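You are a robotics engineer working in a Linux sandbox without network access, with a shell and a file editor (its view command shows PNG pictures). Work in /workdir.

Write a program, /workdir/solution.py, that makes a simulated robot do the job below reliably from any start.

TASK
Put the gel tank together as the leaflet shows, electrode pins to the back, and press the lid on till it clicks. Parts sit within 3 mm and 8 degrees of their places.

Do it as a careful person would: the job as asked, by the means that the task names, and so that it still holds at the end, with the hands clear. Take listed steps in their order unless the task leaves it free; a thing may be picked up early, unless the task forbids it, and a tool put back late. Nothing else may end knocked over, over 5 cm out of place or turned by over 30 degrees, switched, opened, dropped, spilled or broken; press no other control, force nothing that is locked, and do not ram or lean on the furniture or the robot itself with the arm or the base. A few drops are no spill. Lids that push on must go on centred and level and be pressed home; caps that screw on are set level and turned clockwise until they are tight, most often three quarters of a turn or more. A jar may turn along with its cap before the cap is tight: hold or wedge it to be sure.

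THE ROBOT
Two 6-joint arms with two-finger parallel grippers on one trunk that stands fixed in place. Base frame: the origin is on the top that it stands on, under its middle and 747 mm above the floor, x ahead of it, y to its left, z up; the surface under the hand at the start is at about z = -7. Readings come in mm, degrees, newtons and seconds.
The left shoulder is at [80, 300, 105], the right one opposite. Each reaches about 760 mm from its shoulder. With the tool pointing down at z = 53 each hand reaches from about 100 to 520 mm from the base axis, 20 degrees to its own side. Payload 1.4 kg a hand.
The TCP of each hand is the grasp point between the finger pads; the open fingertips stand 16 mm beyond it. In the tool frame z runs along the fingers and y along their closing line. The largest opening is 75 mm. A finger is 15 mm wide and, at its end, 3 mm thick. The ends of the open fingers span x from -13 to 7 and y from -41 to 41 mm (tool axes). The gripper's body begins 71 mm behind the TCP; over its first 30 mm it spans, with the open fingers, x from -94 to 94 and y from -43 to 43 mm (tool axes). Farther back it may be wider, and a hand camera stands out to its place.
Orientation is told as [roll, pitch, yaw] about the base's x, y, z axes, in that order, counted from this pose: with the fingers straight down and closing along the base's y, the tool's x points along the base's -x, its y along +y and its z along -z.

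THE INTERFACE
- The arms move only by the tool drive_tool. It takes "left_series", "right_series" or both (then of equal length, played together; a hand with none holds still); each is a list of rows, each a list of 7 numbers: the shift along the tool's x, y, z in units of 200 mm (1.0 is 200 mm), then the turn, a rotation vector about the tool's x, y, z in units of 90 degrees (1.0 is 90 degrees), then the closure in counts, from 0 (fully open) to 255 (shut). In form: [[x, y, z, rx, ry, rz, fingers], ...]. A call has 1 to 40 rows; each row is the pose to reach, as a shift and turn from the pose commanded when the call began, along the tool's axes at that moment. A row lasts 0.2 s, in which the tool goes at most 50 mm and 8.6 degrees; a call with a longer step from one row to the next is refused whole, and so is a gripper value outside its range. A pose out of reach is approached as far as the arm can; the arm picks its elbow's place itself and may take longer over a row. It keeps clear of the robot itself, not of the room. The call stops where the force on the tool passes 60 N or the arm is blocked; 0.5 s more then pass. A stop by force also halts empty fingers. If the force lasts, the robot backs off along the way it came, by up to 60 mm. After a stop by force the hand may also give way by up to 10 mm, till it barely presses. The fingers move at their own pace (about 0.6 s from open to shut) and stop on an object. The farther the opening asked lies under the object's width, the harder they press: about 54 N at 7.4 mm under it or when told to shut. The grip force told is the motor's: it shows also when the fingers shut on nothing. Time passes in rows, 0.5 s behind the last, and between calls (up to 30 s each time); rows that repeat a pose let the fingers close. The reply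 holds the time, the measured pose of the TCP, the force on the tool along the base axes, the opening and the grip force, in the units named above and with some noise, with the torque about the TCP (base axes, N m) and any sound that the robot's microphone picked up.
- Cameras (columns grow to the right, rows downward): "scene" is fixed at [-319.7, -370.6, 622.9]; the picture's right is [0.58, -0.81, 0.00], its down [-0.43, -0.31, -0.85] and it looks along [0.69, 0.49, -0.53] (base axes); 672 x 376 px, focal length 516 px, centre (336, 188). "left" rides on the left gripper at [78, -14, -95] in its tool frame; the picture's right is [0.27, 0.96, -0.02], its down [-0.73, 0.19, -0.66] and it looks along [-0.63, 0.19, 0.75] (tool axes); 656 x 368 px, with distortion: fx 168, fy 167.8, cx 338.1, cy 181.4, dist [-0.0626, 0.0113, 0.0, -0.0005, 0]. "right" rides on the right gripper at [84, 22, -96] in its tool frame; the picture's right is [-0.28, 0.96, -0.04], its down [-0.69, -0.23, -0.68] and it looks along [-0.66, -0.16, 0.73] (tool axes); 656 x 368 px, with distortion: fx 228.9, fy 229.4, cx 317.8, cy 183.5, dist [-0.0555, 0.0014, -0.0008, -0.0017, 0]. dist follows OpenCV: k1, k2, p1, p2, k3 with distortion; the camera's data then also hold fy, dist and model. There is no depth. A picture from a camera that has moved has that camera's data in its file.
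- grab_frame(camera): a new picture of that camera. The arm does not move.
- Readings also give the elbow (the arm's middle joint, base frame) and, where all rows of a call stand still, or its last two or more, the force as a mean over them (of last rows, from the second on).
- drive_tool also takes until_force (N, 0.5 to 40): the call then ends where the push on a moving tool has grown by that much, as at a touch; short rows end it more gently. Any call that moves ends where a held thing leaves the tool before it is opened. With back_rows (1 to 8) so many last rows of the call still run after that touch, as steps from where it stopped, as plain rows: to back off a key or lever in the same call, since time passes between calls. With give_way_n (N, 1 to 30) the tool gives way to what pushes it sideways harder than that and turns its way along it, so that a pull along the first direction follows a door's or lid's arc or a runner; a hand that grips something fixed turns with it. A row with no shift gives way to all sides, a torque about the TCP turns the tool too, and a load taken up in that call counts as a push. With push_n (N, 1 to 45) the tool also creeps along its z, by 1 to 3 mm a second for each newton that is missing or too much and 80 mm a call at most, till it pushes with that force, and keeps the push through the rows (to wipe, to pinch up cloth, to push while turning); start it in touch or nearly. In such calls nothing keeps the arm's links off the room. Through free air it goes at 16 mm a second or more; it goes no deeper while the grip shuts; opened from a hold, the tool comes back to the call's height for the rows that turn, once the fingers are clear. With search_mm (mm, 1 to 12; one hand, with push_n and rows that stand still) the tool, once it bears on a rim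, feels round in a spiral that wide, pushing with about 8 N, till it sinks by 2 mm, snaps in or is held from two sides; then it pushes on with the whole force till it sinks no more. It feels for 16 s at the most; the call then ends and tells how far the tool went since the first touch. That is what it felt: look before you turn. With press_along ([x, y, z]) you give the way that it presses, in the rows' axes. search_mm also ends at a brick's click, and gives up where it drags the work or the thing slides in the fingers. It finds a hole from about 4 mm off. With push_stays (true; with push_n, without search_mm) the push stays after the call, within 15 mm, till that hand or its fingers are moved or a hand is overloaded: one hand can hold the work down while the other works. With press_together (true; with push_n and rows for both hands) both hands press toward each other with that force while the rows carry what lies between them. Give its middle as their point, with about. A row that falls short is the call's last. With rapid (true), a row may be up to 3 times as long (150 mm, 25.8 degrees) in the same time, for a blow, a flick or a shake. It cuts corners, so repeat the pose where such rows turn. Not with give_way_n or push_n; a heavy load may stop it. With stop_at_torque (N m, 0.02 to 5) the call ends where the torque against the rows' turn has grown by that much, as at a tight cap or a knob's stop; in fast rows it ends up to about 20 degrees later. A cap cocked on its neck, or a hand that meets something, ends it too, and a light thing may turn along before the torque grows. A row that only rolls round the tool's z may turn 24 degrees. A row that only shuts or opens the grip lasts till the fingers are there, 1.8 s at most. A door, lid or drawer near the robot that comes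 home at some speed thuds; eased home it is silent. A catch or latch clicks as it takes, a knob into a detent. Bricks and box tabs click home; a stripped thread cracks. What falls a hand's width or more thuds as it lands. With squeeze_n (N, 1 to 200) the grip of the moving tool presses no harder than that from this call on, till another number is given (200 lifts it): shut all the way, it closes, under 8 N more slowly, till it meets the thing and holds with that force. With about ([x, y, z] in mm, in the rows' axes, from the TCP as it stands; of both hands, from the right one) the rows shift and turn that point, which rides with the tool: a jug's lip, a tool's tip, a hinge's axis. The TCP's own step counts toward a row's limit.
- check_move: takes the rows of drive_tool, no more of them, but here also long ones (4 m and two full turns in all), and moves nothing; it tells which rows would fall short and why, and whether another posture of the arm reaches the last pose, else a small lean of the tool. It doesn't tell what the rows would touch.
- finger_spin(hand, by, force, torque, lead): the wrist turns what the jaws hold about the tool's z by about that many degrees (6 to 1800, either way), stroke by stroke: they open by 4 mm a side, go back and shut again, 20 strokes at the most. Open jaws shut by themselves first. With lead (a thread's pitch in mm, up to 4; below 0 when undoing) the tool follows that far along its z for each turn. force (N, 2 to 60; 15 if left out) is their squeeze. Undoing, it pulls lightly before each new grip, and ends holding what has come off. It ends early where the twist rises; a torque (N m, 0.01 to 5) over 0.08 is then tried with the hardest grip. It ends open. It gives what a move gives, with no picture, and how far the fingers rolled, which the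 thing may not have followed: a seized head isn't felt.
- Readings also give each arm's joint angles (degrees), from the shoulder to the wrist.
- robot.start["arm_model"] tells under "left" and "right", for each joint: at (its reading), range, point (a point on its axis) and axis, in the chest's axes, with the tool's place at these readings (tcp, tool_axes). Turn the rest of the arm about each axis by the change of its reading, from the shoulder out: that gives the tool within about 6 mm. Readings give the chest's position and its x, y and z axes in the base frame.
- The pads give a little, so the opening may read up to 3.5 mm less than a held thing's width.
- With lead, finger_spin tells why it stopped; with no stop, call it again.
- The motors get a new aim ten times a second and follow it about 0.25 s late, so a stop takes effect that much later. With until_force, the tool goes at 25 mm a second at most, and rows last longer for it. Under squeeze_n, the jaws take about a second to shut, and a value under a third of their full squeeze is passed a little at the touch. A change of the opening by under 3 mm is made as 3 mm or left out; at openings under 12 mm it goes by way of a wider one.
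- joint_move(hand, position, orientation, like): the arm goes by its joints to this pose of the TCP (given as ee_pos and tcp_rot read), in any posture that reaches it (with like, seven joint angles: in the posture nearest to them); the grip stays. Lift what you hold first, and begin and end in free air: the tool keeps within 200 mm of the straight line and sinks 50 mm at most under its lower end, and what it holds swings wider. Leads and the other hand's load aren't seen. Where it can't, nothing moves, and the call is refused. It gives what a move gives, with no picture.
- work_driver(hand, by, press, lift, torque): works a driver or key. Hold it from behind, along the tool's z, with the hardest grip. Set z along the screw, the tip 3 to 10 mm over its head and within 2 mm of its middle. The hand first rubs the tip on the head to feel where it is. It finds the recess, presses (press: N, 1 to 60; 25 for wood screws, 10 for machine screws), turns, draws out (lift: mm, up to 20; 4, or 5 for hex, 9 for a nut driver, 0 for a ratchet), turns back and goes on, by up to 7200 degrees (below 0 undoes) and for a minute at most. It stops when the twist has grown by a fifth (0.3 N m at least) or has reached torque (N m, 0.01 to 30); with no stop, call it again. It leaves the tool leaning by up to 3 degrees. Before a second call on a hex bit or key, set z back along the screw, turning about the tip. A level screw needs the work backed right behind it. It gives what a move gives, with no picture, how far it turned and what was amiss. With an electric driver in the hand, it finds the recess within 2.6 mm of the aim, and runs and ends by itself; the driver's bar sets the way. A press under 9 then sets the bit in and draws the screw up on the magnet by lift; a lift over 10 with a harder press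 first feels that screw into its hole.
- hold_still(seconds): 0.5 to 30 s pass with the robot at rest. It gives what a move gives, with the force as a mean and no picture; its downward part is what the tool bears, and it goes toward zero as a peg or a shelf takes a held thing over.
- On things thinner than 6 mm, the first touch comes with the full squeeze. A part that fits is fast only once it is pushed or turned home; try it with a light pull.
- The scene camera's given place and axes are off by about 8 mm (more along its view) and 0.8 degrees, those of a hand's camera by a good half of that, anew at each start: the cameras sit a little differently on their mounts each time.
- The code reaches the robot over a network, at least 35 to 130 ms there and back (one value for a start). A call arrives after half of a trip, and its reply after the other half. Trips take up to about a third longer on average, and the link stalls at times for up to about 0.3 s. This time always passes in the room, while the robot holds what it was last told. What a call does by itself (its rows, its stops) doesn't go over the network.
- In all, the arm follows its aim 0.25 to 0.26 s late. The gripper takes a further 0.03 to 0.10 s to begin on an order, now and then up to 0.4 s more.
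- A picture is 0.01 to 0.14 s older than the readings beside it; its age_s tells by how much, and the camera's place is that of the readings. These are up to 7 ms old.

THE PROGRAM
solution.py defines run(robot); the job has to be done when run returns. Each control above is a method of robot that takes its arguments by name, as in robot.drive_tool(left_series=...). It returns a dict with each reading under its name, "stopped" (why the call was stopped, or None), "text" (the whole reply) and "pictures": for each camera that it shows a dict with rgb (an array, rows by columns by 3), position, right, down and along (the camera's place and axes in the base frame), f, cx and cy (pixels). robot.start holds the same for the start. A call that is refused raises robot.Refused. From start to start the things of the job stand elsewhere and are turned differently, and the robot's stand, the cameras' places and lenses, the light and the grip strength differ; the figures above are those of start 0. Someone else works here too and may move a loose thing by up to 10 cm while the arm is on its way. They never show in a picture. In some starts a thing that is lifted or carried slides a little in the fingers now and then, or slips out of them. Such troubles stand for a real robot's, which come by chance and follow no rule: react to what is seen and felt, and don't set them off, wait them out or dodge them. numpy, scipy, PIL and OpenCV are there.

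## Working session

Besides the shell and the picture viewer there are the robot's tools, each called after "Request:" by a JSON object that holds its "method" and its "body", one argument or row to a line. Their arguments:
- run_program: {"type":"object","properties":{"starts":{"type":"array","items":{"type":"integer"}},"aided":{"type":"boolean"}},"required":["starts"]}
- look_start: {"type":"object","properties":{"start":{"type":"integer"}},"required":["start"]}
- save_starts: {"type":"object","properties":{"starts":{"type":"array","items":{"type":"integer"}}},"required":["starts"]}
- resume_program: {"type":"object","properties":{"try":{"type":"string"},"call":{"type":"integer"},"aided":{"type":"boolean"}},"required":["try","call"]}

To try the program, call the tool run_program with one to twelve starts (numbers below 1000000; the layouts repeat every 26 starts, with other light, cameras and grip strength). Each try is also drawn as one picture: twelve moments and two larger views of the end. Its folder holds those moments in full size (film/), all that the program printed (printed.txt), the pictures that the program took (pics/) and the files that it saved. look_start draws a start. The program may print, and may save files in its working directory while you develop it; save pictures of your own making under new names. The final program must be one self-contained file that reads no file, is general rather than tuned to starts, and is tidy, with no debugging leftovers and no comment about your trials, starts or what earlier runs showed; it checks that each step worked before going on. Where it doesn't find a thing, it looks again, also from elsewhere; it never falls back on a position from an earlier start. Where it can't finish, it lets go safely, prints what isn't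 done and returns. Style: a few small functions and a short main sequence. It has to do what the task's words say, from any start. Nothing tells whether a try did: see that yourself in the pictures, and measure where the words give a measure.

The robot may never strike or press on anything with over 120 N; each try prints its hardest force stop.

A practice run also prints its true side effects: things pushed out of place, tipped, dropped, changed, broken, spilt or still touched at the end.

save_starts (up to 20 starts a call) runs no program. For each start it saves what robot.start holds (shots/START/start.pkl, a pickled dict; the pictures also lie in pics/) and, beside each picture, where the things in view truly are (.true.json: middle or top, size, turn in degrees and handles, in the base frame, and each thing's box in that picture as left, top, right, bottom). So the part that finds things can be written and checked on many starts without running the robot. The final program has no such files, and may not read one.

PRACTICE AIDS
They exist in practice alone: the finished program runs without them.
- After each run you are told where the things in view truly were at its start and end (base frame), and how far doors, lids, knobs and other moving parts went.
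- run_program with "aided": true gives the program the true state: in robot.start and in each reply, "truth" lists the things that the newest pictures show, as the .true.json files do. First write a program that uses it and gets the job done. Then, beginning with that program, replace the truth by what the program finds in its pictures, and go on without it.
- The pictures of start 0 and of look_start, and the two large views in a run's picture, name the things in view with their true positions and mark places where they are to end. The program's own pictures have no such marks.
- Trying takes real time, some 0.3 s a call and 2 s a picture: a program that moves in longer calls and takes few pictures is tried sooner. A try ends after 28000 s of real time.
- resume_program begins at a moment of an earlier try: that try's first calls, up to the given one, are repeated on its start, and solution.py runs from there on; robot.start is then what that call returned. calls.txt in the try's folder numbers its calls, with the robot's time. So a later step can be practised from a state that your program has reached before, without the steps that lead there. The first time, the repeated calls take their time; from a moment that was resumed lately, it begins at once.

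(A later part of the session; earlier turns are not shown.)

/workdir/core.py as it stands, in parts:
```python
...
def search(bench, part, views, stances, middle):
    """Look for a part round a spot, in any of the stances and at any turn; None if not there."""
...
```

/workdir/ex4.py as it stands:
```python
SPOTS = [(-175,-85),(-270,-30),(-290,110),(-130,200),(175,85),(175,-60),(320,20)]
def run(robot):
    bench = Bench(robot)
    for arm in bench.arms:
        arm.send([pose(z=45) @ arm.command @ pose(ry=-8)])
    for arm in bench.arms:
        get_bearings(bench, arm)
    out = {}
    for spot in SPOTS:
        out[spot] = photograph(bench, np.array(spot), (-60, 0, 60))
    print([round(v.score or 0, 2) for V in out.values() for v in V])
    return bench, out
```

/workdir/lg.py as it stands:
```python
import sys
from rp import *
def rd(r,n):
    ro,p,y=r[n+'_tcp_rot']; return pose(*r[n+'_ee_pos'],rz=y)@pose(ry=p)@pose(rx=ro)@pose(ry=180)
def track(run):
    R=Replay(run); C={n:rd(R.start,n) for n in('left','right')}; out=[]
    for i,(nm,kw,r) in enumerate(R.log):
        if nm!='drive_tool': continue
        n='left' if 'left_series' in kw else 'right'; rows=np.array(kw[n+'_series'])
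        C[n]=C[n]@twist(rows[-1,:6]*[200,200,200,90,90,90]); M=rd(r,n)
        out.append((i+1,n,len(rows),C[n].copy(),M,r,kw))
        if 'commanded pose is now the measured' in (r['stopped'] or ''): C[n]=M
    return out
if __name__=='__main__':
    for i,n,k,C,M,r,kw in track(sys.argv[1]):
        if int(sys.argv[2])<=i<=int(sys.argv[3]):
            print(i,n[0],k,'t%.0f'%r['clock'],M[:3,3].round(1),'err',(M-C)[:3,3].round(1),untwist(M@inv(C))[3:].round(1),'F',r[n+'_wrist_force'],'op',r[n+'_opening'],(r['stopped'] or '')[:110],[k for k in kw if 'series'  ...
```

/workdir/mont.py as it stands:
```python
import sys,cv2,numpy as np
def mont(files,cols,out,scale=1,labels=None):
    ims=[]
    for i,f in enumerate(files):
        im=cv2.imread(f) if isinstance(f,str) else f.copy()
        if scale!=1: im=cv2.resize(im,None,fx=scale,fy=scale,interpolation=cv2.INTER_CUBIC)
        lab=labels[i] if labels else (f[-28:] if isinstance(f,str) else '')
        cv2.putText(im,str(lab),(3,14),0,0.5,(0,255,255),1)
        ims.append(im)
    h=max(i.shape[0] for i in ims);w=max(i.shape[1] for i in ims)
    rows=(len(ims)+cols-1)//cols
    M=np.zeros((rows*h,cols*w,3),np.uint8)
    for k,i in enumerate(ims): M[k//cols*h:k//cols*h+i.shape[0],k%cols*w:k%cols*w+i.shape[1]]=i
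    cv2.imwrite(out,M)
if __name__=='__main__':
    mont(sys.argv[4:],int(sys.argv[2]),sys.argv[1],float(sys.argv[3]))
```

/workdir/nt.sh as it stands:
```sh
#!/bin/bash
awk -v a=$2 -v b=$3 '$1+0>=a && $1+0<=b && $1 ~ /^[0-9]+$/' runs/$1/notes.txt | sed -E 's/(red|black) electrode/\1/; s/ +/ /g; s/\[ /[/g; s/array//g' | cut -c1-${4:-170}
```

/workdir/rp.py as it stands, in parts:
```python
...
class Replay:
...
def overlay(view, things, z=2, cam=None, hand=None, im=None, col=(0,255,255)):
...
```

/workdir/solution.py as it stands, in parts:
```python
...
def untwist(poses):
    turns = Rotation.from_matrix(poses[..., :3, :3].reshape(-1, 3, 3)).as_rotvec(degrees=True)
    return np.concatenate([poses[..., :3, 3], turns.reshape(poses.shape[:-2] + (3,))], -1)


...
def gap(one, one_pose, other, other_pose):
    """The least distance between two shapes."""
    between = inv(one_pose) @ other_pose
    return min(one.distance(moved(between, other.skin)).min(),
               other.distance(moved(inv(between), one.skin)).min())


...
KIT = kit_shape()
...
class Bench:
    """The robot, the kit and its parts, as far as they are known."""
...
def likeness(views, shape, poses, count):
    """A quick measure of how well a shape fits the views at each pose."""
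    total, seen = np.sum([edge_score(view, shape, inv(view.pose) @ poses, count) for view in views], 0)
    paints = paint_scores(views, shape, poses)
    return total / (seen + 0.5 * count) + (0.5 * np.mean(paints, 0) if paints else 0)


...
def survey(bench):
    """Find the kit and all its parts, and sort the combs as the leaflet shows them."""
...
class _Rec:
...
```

```bash
cd /workdir && grep -A60 "plan.* lid" runs/014_start6/notes.txt | sed -E 's/ +/ /g; s/\[ /[/g; s/ hand .*//' | cut -c1-900 | tail -32; echo; grep -A60 "plan.* lid" runs/014_start10/notes.txt | sed -E 's/ +/ /g; s/\[ /[/g; s/ hand .*//' | cut -c1-150 | tail -18
```

```text
326 sight k0.85 lid sc 0.59 at [375.4 33.5 99.8 -3.9 3.0 -37.6] op 54.0 F [-1.3 0.2 -2.8]
328 sight k0.63 lid sc 0.53 at [1.3 -1.0 96.0 -0.7 -0.1 0.3] op 54.0 F [-0.1 -1.6 -1.9]
330 sight k0.61 lid sc 0.54 at [0.6 -0.6 89.8 -0.6 -0.1 0.4] op 54.0 F [1.2 0.7 0.9]
332 sight k0.59 lid sc 0.56 at [1.3 0.5 85.7 -0.6 -0.5 -0.1] op 54.0 F [2.2 2.8 0.3]
334 sight k0.60 lid sc 0.56 at [0.7 -1.0 86.0 -0.7 -0.5 -0.1] op 54.0 F [-0.9 -1.4 -3.1]
336 sight k0.60 lid sc 0.56 at [1.5 -1.2 86.2 -0.7 -0.5 -0.2] op 54.0 F [-0.8 -0.1 -1.4]
337 down 19 lid sc 0.56 at [1.2 -0.5 16.0 -0.4 -0.3 -0.2] op 54.0 F [0.0 -0.1 -0.9]
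338 down 11 lid sc 0.56 at [1.0 -0.5 7.3 -0.3 -0.2 -0.1] op 54.0 F [1.7 1.8 -0.4]
339 down 3 lid sc 0.56 at [-0.6 1.3 4.1 0.2 -0.0 -0.0] op 54.0 F [1.7 2.1 1.2]
340 down -3 lid sc 0.56 at [-1.6 1.0 2.8 0.3 0.7 -0.0] op 54.0 F [-0.8 -1.2 1.1]
341 press 10 {'stopped': None} lid sc 0.56 at [-1.7 1.3 2.6 0.4 0.7 -0.0] op 54.0 F [4.3 3.4 7.7]
342 press 16 {'stopped': None} lid sc 0.56 at [-1.2 1.9 2.0 1.1 0.8 0.1] op 54.0 F [4.9 4.5 11.2]
343 press 22 {'stopped': None} lid sc 0.56 at [-1.0 2.3 1.6 1.5 0.9 0.1] op 54.0 F [4.1 4.6 13.5]
344 press 28 {'stopped': None} lid sc 0.56 at [-1.1 2.7 -0.0 1.8 0.8 0.3] op 54.0 F [4.0 4.4 15.7]
345 press 34 {'stopped': None} lid sc 0.56 at [-0.8 3.4 -0.2 2.3 1.0 0.3] op 54.0 F [3.3 4.9 17.7]
346 press 40 {'stopped': None} lid sc 0.56 at [-0.9 3.5 -0.7 2.7 1.1 0.3] op 54.0 F [2.1 4.3 20.1]
347 press 46 {'stopped': None} lid sc 0.56 at [-1.2 3.7 -1.1 3.3 1.3 0.4] op 54.0 F [0.8 3.4 22.4]
348 press 52 {'stopped': None} lid sc 0.56 at [-1.3 4.2 -1.5 3.6 1.4 0.5] op 54.0 F [0.5 3.3 23.9]
349 press 58 {'stopped': None} lid sc 0.56 at [-1.2 4.4 -1.9 4.1 1.5 0.5] op 54.0 F [-0.6 3.1 25.7]
350 press 64 {'stopped': None} lid sc 0.56 at [-0.3 3.3 -3.7 4.1 1.4 0.5] op 54.0 F [-1.6 2.6 28.8]
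351 press 70 {'stopped': None} lid sc 0.56 at [-0.4 3.5 -5.8 4.4 1.4 0.6] op 54.0 F [-2.0 2.6 30.1]
352 press 76 {'stopped': None} lid sc 0.56 at [-0.2 3.4 -8.1 4.6 1.3 0.6] op 54.0 F [-1.8 1.8 31.6]
353 press 82 {'stopped': None} lid sc 0.56 at [-0.2 3.7 -8.4 5.0 1.4 0.6] op 54.0 F [-2.5 3.0 35.2]
354 press 88 {'stopped': None, 'heard': 'snap'} lid sc 0.56 at [-0.5 3.9 -9.9 5.4 1.1 0.6] op 54.0 F [-3.0 3.8 37.0]
355 press 94 {'stopped': None} lid sc 0.56 at [-0.6 3.9 -10.2 5.5 1.1 0.6] op 54.0 F [-3.3 3.8 40.7]
356 press 100 {'stopped': None} lid sc 0.56 at [-0.4 4.1 -10.5 5.9 1.2 0.7] op 54.0 F [-3.5 5.9 43.7]
357 press 106 {'stopped': None} lid sc 0.56 at [-0.6 4.2 -10.7 5.9 1.2 0.7] op 54.0 F [-6.2 2.6 45.7]
358 press 112 {'stopped': None} lid sc 0.56 at [-0.7 4.2 -11.0 5.9 1.2 0.7] op 54.0 F [-5.9 3.5 49.1]
359 press 118 {'stopped': None} lid sc 0.56 at [-1.1 4.3 -11.2 6.1 1.2 0.7] op 54.0 F [-4.2 4.8 53.3]
359 clock: 642.7 | left_ee_pos: [196.2, 378.7, 182.5] | left_tcp_rot: [0.2, -15.8, 30.0] | left_wrist_force: [0.6, -0.4, 1.1] | left_mean force: [1.14, -0.65, 1.19] | left_ft_torque: [0.01, 0.04, 0.07] | left_opening: 75.1 | left_grasp_force: 0.0 | left_joint angles: [-29.8, -27.7, 0.0, 111.3, 80.6, 90.3, 0.1] | left_elbow: [-29.0, 249.0, 339.1] | right_ee_pos: [347.4, -42.1, 81.2] | right_tcp_rot: [1.5, -18.3, -3.5] | right_wrist_force: [-5.0, 4.8, 52.5] | right_mean force: [-4.2, 4.82, 53.3] | right_ft_torque: [-2.56, 0.63, -0.77] | right_opening: 54.0 | right_grasp_force: 57.5 | right_joint angles: [42.6, 19.3, 0.0, 91.2, 55.5, 102.0, 44.4] | right_elbow: [138.9, -227.2, 354.0] | right joints allow a turn about the tool's z of: [70.0, -170.0] | chest position: [-0.0, -0.1, 105.0] | chest axes: [[1.0, 0.0, 0.0006], [0.0, 1.0, -0.0002], [-0.0006, 0.0002, 1.0]]
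365 sight k0.52 lid sc 0.64 at [-0.4 1.7 62.7 0.3 -0.4 -1.4] op 75.1 F [0.6 0.3 0.4]
365 placed lid sc 0.64 at [-0.4 1.7 2.4 0.3 -0.4 -1.4] op 75.1 F [0.6 0.3 0.4]

365 press 46 {'stopped': None} lid sc 0.6 at [-0.3 3.4 -1.7 3.2 1.0 -0.1] op 54.1 F [1.1 3.8 20.8]
366 press 52 {'stopped': None} lid sc 0.6 at [-0.4 3.5 -2.1 3.6 1.0 -0.1] op 54.1 F [0.3 2.5 21.6]
367 press 58 {'stopped': None, 'heard': 'snap'} lid sc 0.6 at [-0.6 4.2 -3.5 4.4 0.8 -0.1] op 54.1 F [-0.9 3.6 24.1]
368 press 64 {'stopped': None} lid sc 0.6 at [-0.5 4.3 -3.9 4.5 0.8 -0.1] op 54.1 F [-1.7 3.2 26.5]
369 press 70 {'stopped': None} lid sc 0.6 at [0.0 3.3 -5.5 4.7 0.8 -0.1] op 54.1 F [-2.2 2.9 28.0]
370 press 76 {'stopped': None} lid sc 0.6 at [0.4 3.5 -6.0 4.9 0.8 -0.1] op 54.1 F [-3.9 2.7 29.3]
371 press 82 {'stopped': None} lid sc 0.6 at [0.6 3.2 -10.0 4.9 0.5 -0.2] op 54.1 F [-3.5 3.6 31.4]
372 press 88 {'stopped': None} lid sc 0.6 at [0.5 3.4 -10.8 5.1 0.5 -0.2] op 54.1 F [-3.3 2.8 33.9]
373 press 94 {'stopped': None} lid sc 0.6 at [0.4 3.6 -11.1 5.7 0.6 -0.2] op 54.1 F [-3.4 3.1 36.3]
374 press 100 {'stopped': None} lid sc 0.6 at [0.1 3.8 -11.4 5.7 0.6 -0.2] op 54.1 F [-4.9 1.3 38.5]
375 press 106 {'stopped': None} lid sc 0.6 at [0.0 3.9 -11.7 5.7 0.6 -0.2] op 54.1 F [-4.6 2.5 41.6]
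376 press 112 {'stopped': None} lid sc 0.6 at [0.2 3.8 -12.1 6.0 0.6 -0.3] op 54.1 F [-4.4 3.2 44.8]
377 press 118 {'stopped': None} lid sc 0.6 at [0.1 3.9 -12.5 6.2 0.6 -0.3] op 54.3 F [-4.9 3.2 48.0]
378 press 124 {'stopped': None} lid sc 0.6 at [-0.0 4.2 -12.9 6.3 0.6 -0.3] op 54.3 F [-4.9 2.2 49.3]
379 press 130 {'stopped': None} lid sc 0.6 at [-0.1 4.5 -13.4 6.3 0.6 -0.3] op 54.1 F [-5.7 3.4 53.1]
379 clock: 692.2 | left_ee_pos: [195.7, 379.3, 182.1] | left_tcp_rot: [0.3, -16.0, 29.9] | left_wrist_force: [0.9, -0.6, 2.0] | left_mean force: [1.29
385 sight k0.61 lid sc 0.64 at [-0.4 1.6 63.0 5.1 0.7 0.4] op 74.9 F [0.5 -0.0 0.1]
385 placed lid sc 0.64 at [-0.4 1.6 2.7 5.1 0.7 0.4] op 74.9 F [0.5 -0.0 0.1]
```

View /workdir/runs/014_start6/film.png

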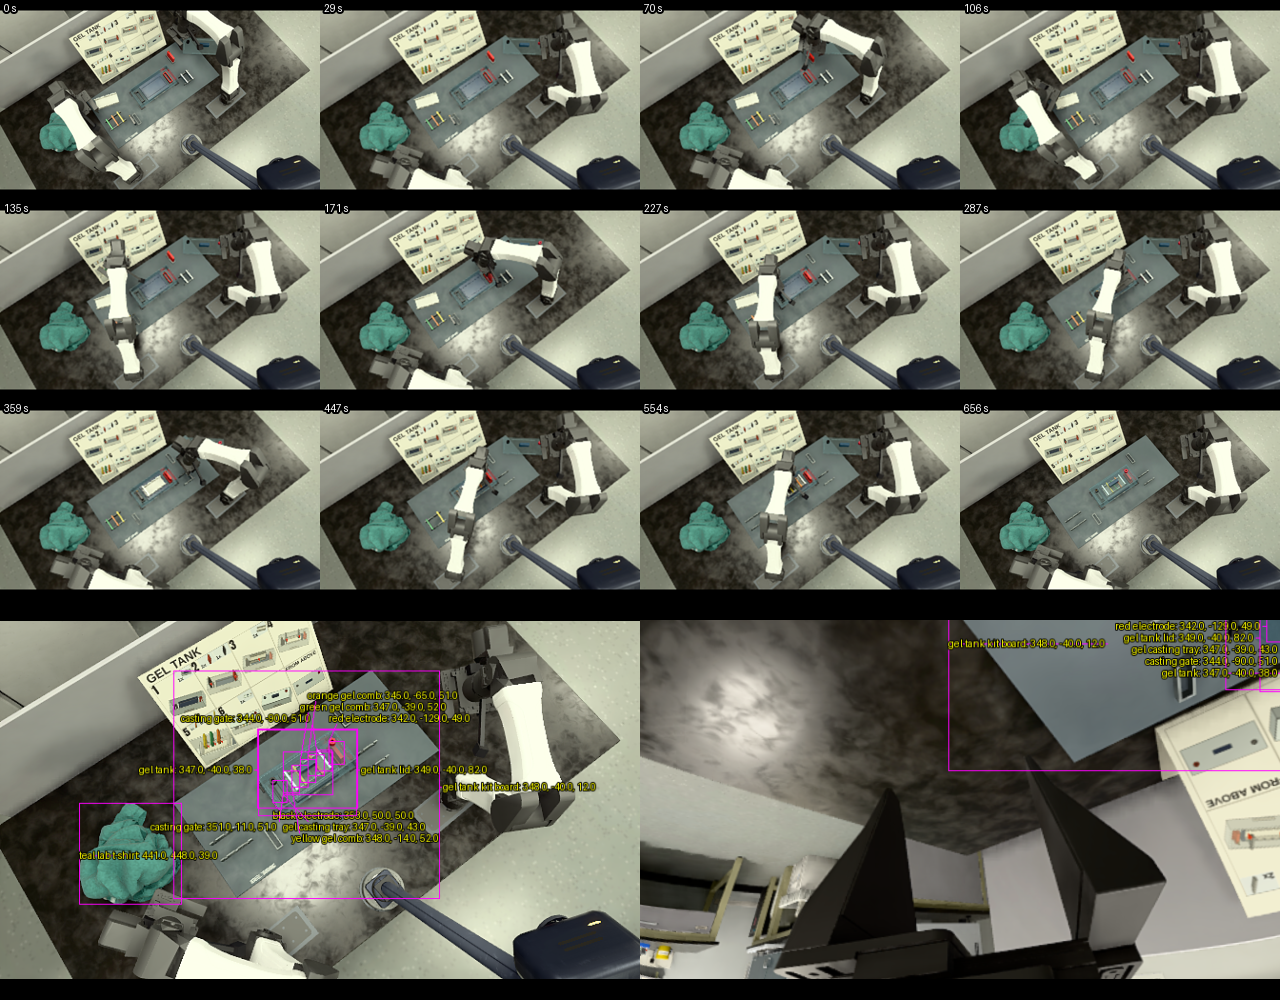

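```bash
cd /workdir && ./nt.sh 014_start10 186 205 140; for r in 014_start{6,22,10,3}; do echo == $r; ./nt.sh $r 0 999 100 | grep -E "shifted|placed|TROUB|heard"; done; python3 - <<'E'
from lg import *
for run in ['014_start6','014_start22','014_start10','014_start3']:
    print(run,[i for i,n,k,C,M,r,kw in track(run) if k==36],[(i,r['heard']) for i,n,k,C,M,r,kw in track(run) if r.get('heard')])
E
```

```text
189 sight k0.61 tray sc 0.53 at [0.0 0.1 26.8 0.3 0.0 0.5] op 74.9 F [-1.6 -2.2 -1.1]
190 sight k0.61 gate sc 0.68 at [-51.9 0.7 29.5 0.1 -0.2 179.9] op 74.9 F [-1.6 -2.2 -1.1]
190 placed gate sc 0.68 at [-0.1 -0.6 -0.8 -0.1 -0.1 -0.3] op 74.9 F [-1.6 -2.2 -1.1]
190 TROUBLE no grip brings the gate to its place gate sc 0 at [85.4 -0.5 -1.9 -4.8 -2.0 179.7] op 74.9 F [-1.6 -2.2 -1.1]
202 refound gate sc 0 at [193.7 -59.9 5.0 0.0 -1.1 -0.1] op 74.9 F [-2.1 -0.6 -1.3]
202 plan [('right', 6, 5, ([52.0, 0.6]))] gate sc 0 at [193.7 -59.9 5.0 0.0 -1.1 -0.1] op 74.9 F [-2.1 -0.6 -1.3]
204 sight k0.62 gate sc 0.81 at [194.0 -60.4 5.0 0.1 -1.3 -0.1] op 74.9 F [1.9 0.8 0.7]
== 014_start6
 91 placed red sc 0.66 at [0.1 -0.7 -0.7 0.0 0.0 0.0] op 74.7 F [-0.6 -0.0 -0.9]
123 placed black sc 0.6 at [-0.5 0.4 -2.7 -0.2 0.4 -0.6] op 74.7 F [-0.3 0.3 -0.6]
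151 placed tray sc 0.71 at [-0.5 -0.1 0.6 0.5 0.0 0.1] op 75.1 F [-0.1 0.1 -0.9]
182 placed gate sc 0.65 at [-0.4 -1.3 1.2 0.3 -0.2 -0.4] op 74.7 F [0.7 0.7 0.4]
212 placed gate sc 0.7 at [0.3 -0.2 1.7 0.6 -0.0 0.0] op 74.7 F [1.6 0.9 -0.1]
247 placed comb sc 0.64 at [1.3 0.8 0.5 0.3 -0.3 0.0] op 74.7 F [0.3 0.6 -0.9]
279 placed comb sc 0.75 at [-0.3 -1.0 -0.4 -0.3 0.5 0.1] op 75.1 F [-0.8 0.3 -0.5]
311 placed comb sc 0.75 at [-0.3 -1.0 -0.0 -0.3 0.3 0.3] op 75.1 F [1.3 -0.9 0.6]
354 press 88 {'stopped': None, 'heard': 'snap'} lid sc 0.56 at [-0.5 3.9 -9.9 5.4 1.1 0.6] op 54.0 F
365 placed lid sc 0.64 at [-0.4 1.7 2.4 0.3 -0.4 -1.4] op 75.1 F [0.6 0.3 0.4]
== 014_start22
 91 placed red sc 0.6 at [0.5 -0.4 -0.8 -0.3 -0.4 0.8] op 75.0 F [-0.5 0.0 -1.4]
121 placed black sc 0.51 at [-0.1 0.3 -1.6 0.2 -0.3 -0.3] op 74.9 F [0.9 -0.1 0.1]
151 placed tray sc 0.69 at [0.3 0.1 0.3 0.3 0.0 0.3] op 74.9 F [0.5 -0.3 0.4]
184 placed gate sc 0.67 at [-0.9 0.7 0.6 -0.1 2.0 -0.5] op 74.9 F [-0.9 -0.5 -0.3]
214 placed gate sc 0.74 at [-0.4 0.7 0.3 0.4 0.1 -0.0] op 74.9 F [-1.0 -0.7 -0.5]
247 placed comb sc 0.76 at [-0.7 -0.2 0.5 -0.4 0.6 0.0] op 74.9 F [-0.4 0.4 -0.6]
281 placed comb sc 0.73 at [-0.1 -0.7 -0.2 -0.2 0.5 -0.0] op 74.9 F [0.6 -0.7 0.3]
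313 placed comb sc 0.7 at [-0.1 -0.3 0.5 -0.3 0.2 0.4] op 74.9 F [0.8 -0.6 0.3]
358 press 100 {'stopped': None, 'heard': 'snap'} lid sc 0.51 at [1.2 1.5 -8.3 5.9 0.5 0.4] op 55.0 F
370 placed lid sc 0.6 at [-0.1 0.2 2.9 1.0 -0.3 -0.9] op 75.0 F [-1.0 -1.4 -0.9]
== 014_start10
 74 shifted 0.54 0.81 red sc 0.81 at [176.5 86.0 98.0 1.5 1.2 -179.7] op 53.8 F [-6.7 -1.5 -4.3] han
 93 placed red sc 0.6 at [0.4 0.7 0.7 0.4 0.4 -0.3] op 74.6 F [1.0 0.9 0.0]
126 placed black sc 0.48 at [0.2 -0.1 -1.3 0.3 -0.2 0.7] op 74.9 F [-1.4 -1.6 -1.4]
155 placed tray sc 0.71 at [-0.0 0.3 0.9 0.1 0.1 0.2] op 74.9 F [1.9 -2.3 1.3]
190 placed gate sc 0.68 at [-0.1 -0.6 -0.8 -0.1 -0.1 -0.3] op 74.9 F [-1.6 -2.2 -1.1]
190 TROUBLE no grip brings the gate to its place gate sc 0 at [85.4 -0.5 -1.9 -4.8 -2.0 179.7] op 74
232 placed gate sc 0.65 at [0.4 0.3 -0.6 0.1 0.3 -0.6] op 74.9 F [0.1 -0.1 0.1]
265 placed comb sc 0.75 at [0.6 0.7 0.0 0.5 -0.8 0.9] op 74.9 F [-1.4 1.6 -1.6]
299 placed comb sc 0.72 at [0.4 0.7 1.7 0.4 -0.6 0.4] op 74.9 F [-1.8 1.7 -1.2]
329 placed comb sc 0.8 at [0.5 0.3 1.6 0.1 -0.8 0.8] op 74.9 F [0.7 -0.6 0.4]
367 press 58 {'stopped': None, 'heard': 'snap'} lid sc 0.6 at [-0.6 4.2 -3.5 4.4 0.8 -0.1] op 54.1 F
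385 placed lid sc 0.64 at [-0.4 1.6 2.7 5.1 0.7 0.4] op 74.9 F [0.5 -0.0 0.1]
== 014_start3
 89 placed red sc 0.67 at [0.0 -0.1 -0.8 0.3 0.1 -0.6] op 74.8 F [0.1 0.5 -1.1]
120 placed black sc 0.74 at [-0.1 -0.7 0.3 -0.4 0.2 0.6] op 74.8 F [2.8 1.9 1.2]
151 placed tray sc 0.75 at [0.2 0.2 0.1 0.1 -0.1 0.1] op 75.0 F [1.1 -1.5 0.3]
184 placed gate sc 0.73 at [-0.3 0.2 -0.5 0.3 -0.2 -0.3] op 75.0 F [-0.3 -0.4 -1.1]
218 placed gate sc 0.75 at [-0.1 -0.1 -1.1 -0.4 0.1 -0.5] op 74.8 F [-1.0 0.0 -1.1]
248 placed comb sc 0.78 at [-0.1 -1.1 -0.0 -0.2 -0.6 -0.7] op 74.7 F [-0.1 -0.0 -1.2]
280 placed comb sc 0.68 at [0.5 -0.3 -0.2 0.2 0.0 -0.9] op 74.7 F [2.0 1.0 -0.1]
310 placed comb sc 0.68 at [-0.3 0.1 0.9 0.3 0.1 -0.4] op 75.0 F [-1.0 -0.5 -1.1]
326 shifted 0.26 0.73 lid sc 0.8 at [1.3 8.1 97.4 1.8 0.3 0.0] op 55.2 F [2.5 0.8 -1.0] hand [0.1 0.
347 press 58 {'stopped': None, 'heard': 'snap'} lid sc 0.66 at [0.9 1.2 -4.8 3.2 0.6 -0.5] op 55.2 F
360 placed lid sc 0.65 at [0.6 0.2 1.5 -0.6 0.1 0.0] op 73.2 F [-1.0 -0.1 -0.8]
014_start6 [] [(354, 'snap')]
014_start22 [] [(358, 'snap')]
014_start10 [] [(367, 'snap')]
014_start3 [] [(347, 'snap')]
```

```bash
cd /workdir && ./nt.sh 014_start10 69 78 160; ./nt.sh 014_start3 321 328 160; cat > hs.py <<'E'
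"""in-hand changes between consecutive sights"""
import sys,re,numpy as np,glob
np.set_printoptions(precision=1,suppress=True)
for f in sorted(glob.glob(f'runs/{sys.argv[1]}*/notes.txt')):
    prev=None
    for l in open(f):
        m=re.search(r'sight.* hand \[(.*?)\]',l)
        if 'pregrip' in l: prev=None
        if m:
            h=np.array(m.group(1).split(),float)
            if prev is not None and (np.abs(h-prev)>[1.3,1.3,1.3,2,2,2]).any(): print(f[5:-10],' '.join(l.split()[:7]),h-prev)
            prev=h
E
python3 hs.py 014; cat sv.py
```

```text
 69 sight k0.70 red sc 0.8 at [176.0 85.5 -0.7 0.9 0.1 -179.6] op 74.9 F [-0.1 0.8 -0.2]
 71 sight k0.71 red sc 0.81 at [176.3 85.8 -0.8 1.6 0.2 -179.7] op 53.8 F [-1.5 -0.1 0.8] hand [0.4 -0.0 0.2 -0.1 -0.4 -0.1]
 74 shifted 0.54 0.81 red sc 0.81 at [176.5 86.0 98.0 1.5 1.2 -179.7] op 53.8 F [-6.7 -1.5 -4.3] hand [0.4 -0.0 0.2 -0.1 -0.4 -0.1]
 74 sight k0.63 red sc 0.81 at [177.6 85.8 94.3 1.1 0.8 -179.9] op 53.8 F [-6.7 -1.5 -4.3] hand [-0.9 -0.1 3.8 0.2 -0.1 0.1]
 76 sight k0.67 red sc 0.66 at [93.7 -0.1 97.8 -0.4 0.2 -0.8] op 53.8 F [2.0 1.4 0.5] hand [0.5 0.1 2.5 0.1 -0.2 0.1]
 78 sight k0.67 red sc 0.66 at [93.4 -1.8 36.7 -0.4 0.5 -0.1] op 53.8 F [2.0 1.2 0.2] hand [1.5 0.2 1.4 0.1 -0.6 0.0]
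321 sight k0.62 lid sc 0.75 at [358.0 12.7 -3.1 3.5 4.9 81.3] op 55.5 F [-1.8 0.9 0.2] hand [0.1 0.0 -0.2 -1.1 -0.4 -0.2]
324 sight k0.58 lid sc 0.8 at [358.7 11.1 99.8 3.3 5.9 81.4] op 55.4 F [-1.1 0.4 -3.0] hand [0.1 0.0 -0.2 -1.1 -0.4 -0.3]
326 shifted 0.26 0.73 lid sc 0.8 at [1.3 8.1 97.4 1.8 0.3 0.0] op 55.2 F [2.5 0.8 -1.0] hand [0.1 0.0 -0.2 -1.1 -0.4 -0.3]
326 sight k0.68 lid sc 0.73 at [2.3 8.1 92.1 2.3 -0.7 -0.6] op 55.2 F [2.5 0.8 -1.0] hand [-0.4 -0.4 5.1 -0.2 -1.0 0.5]
328 sight k0.67 lid sc 0.64 at [0.7 4.5 88.6 1.0 -0.2 -0.2] op 55.2 F [1.6 -0.1 -0.7] hand [-0.6 -0.3 5.2 -0.2 -0.6 0.5]
014_start10 74 sight k0.63 red electrode sc 0.81 [-1.3 -0.1  3.6  0.3  0.3  0.2]
014_start10 76 sight k0.67 red electrode sc 0.66 [ 1.4  0.2 -1.3 -0.1 -0.1  0. ]
014_start3 326 sight k0.68 lid sc 0.73 at [-0.5 -0.4  5.3  0.9 -0.6  0.8]
from rp import *
import os
def survey(run):
    robot=Replay(run); f=f'v/{run}.pkl'
    if not os.path.exists(f):
        g=dict(vars(core)); exec(open('ex4.py').read(),g); bench,out=g['run'](robot)
        pickle.dump((bench.belief.mean,bench.belief.cov,{k:[(v.picture,v.pose,v.free) for v in V] for k,V in out.items()}),open(f,'wb'))
    m,c,o=pickle.load(open(f,'rb')); bench=Bench(robot); bench.belief.mean,bench.belief.cov=m,c; out={}
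    for k,V in o.items():
        out[k]=[]
        for p,w,fr in V:
            v=View(p); v.pose=w; v.free=fr; out[k].append(v)
    return bench,out
def all_truth(run):
    r=Replay(run); T={}
    for tr in [r.start['truth']]+[x[2]['truth'] for x in r.log if 'truth' in x[2]]:
        for t in (tr['things'] if isinstance(tr,dict) else tr):
            if not any(n==t['name'] and norm(np.subtract(c,t['centre']))<8 for n,c in T): T[(t['name'],tuple(t['centre']))]=t
    return list(T.values())
```

```bash
cd /workdir && cat > t7.py <<'E'
import sys
from rp import *
import solution as S
R=Replay(sys.argv[1]); S.REC=S._Rec(R)
conf=S.confirm
def spy(bench,part,views,where,spread):
    w,f=conf(bench,part,views,where,spread)
    if part.name==sys.argv[2]:
        print(R.i,part.name,untwist(where)[[0,1,2,5]],'like %.2f'%S.likeness(views,part.shape,where[None],150)[0],untwist(w),'fit %.2f'%f,'kit %.1f'%gap(part.shape,w,KIT,np.eye(4)))
        global V; V=views
    return w,f
S.confirm=spy
try: S.survey(S.Bench(S.REC))
except (End,S.Trouble) as e: print('end:',e,R.i)
mont([overlay(v,[],1) for v in V],3,'v/a.png',1)
E
python3 t7.py 014_start10 gate
```

```text
26 gate [192.2 -58.7  -0.9   2.5] like 0.31 [192.4 -59.2   2.6   0.9   1.2   0.1] fit 0.46 kit -2.1
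26 gate [155.2 -59.0  -0.2  -0.5] like 0.31 [156.3 -59.4   3.1   0.0   1.4   0.0] fit 0.49 kit -1.3
26 gate [ 191.9  -56.9   -1.0 -179.2] like 0.31 [192.7 -58.5   2.7   0.7  -2.3 179.4] fit 0.43 kit -2.3
26 gate [ 155.7  -60.1    1.5 -179.9] like 0.31 [156.3 -59.4   3.6   2.0  -0.1 180.0] fit 0.51 kit -0.7
26 gate [191.6 -59.3  -0.2   2.6] like 0.31 [191.9 -59.5   2.9   0.5   2.2   0.2] fit 0.46 kit -1.8
26 gate [191.0 -58.8   0.6 179.6] like 0.31 [192.1 -59.4   3.2   2.9  -1.4 179.8] fit 0.46 kit -1.6
26 gate [ 84.3  -1.8  -1.1 179.0] like 0.27 [ 85.4  -0.5  -1.9  -4.8  -2.0 179.7] fit 0.52 kit -2.6
26 gate [84.9 -2.4 -0.1 -1.0] like 0.27 [85.0 -2.3  0.4  1.1 -3.4 -0.6] fit 0.48 kit -2.2
```

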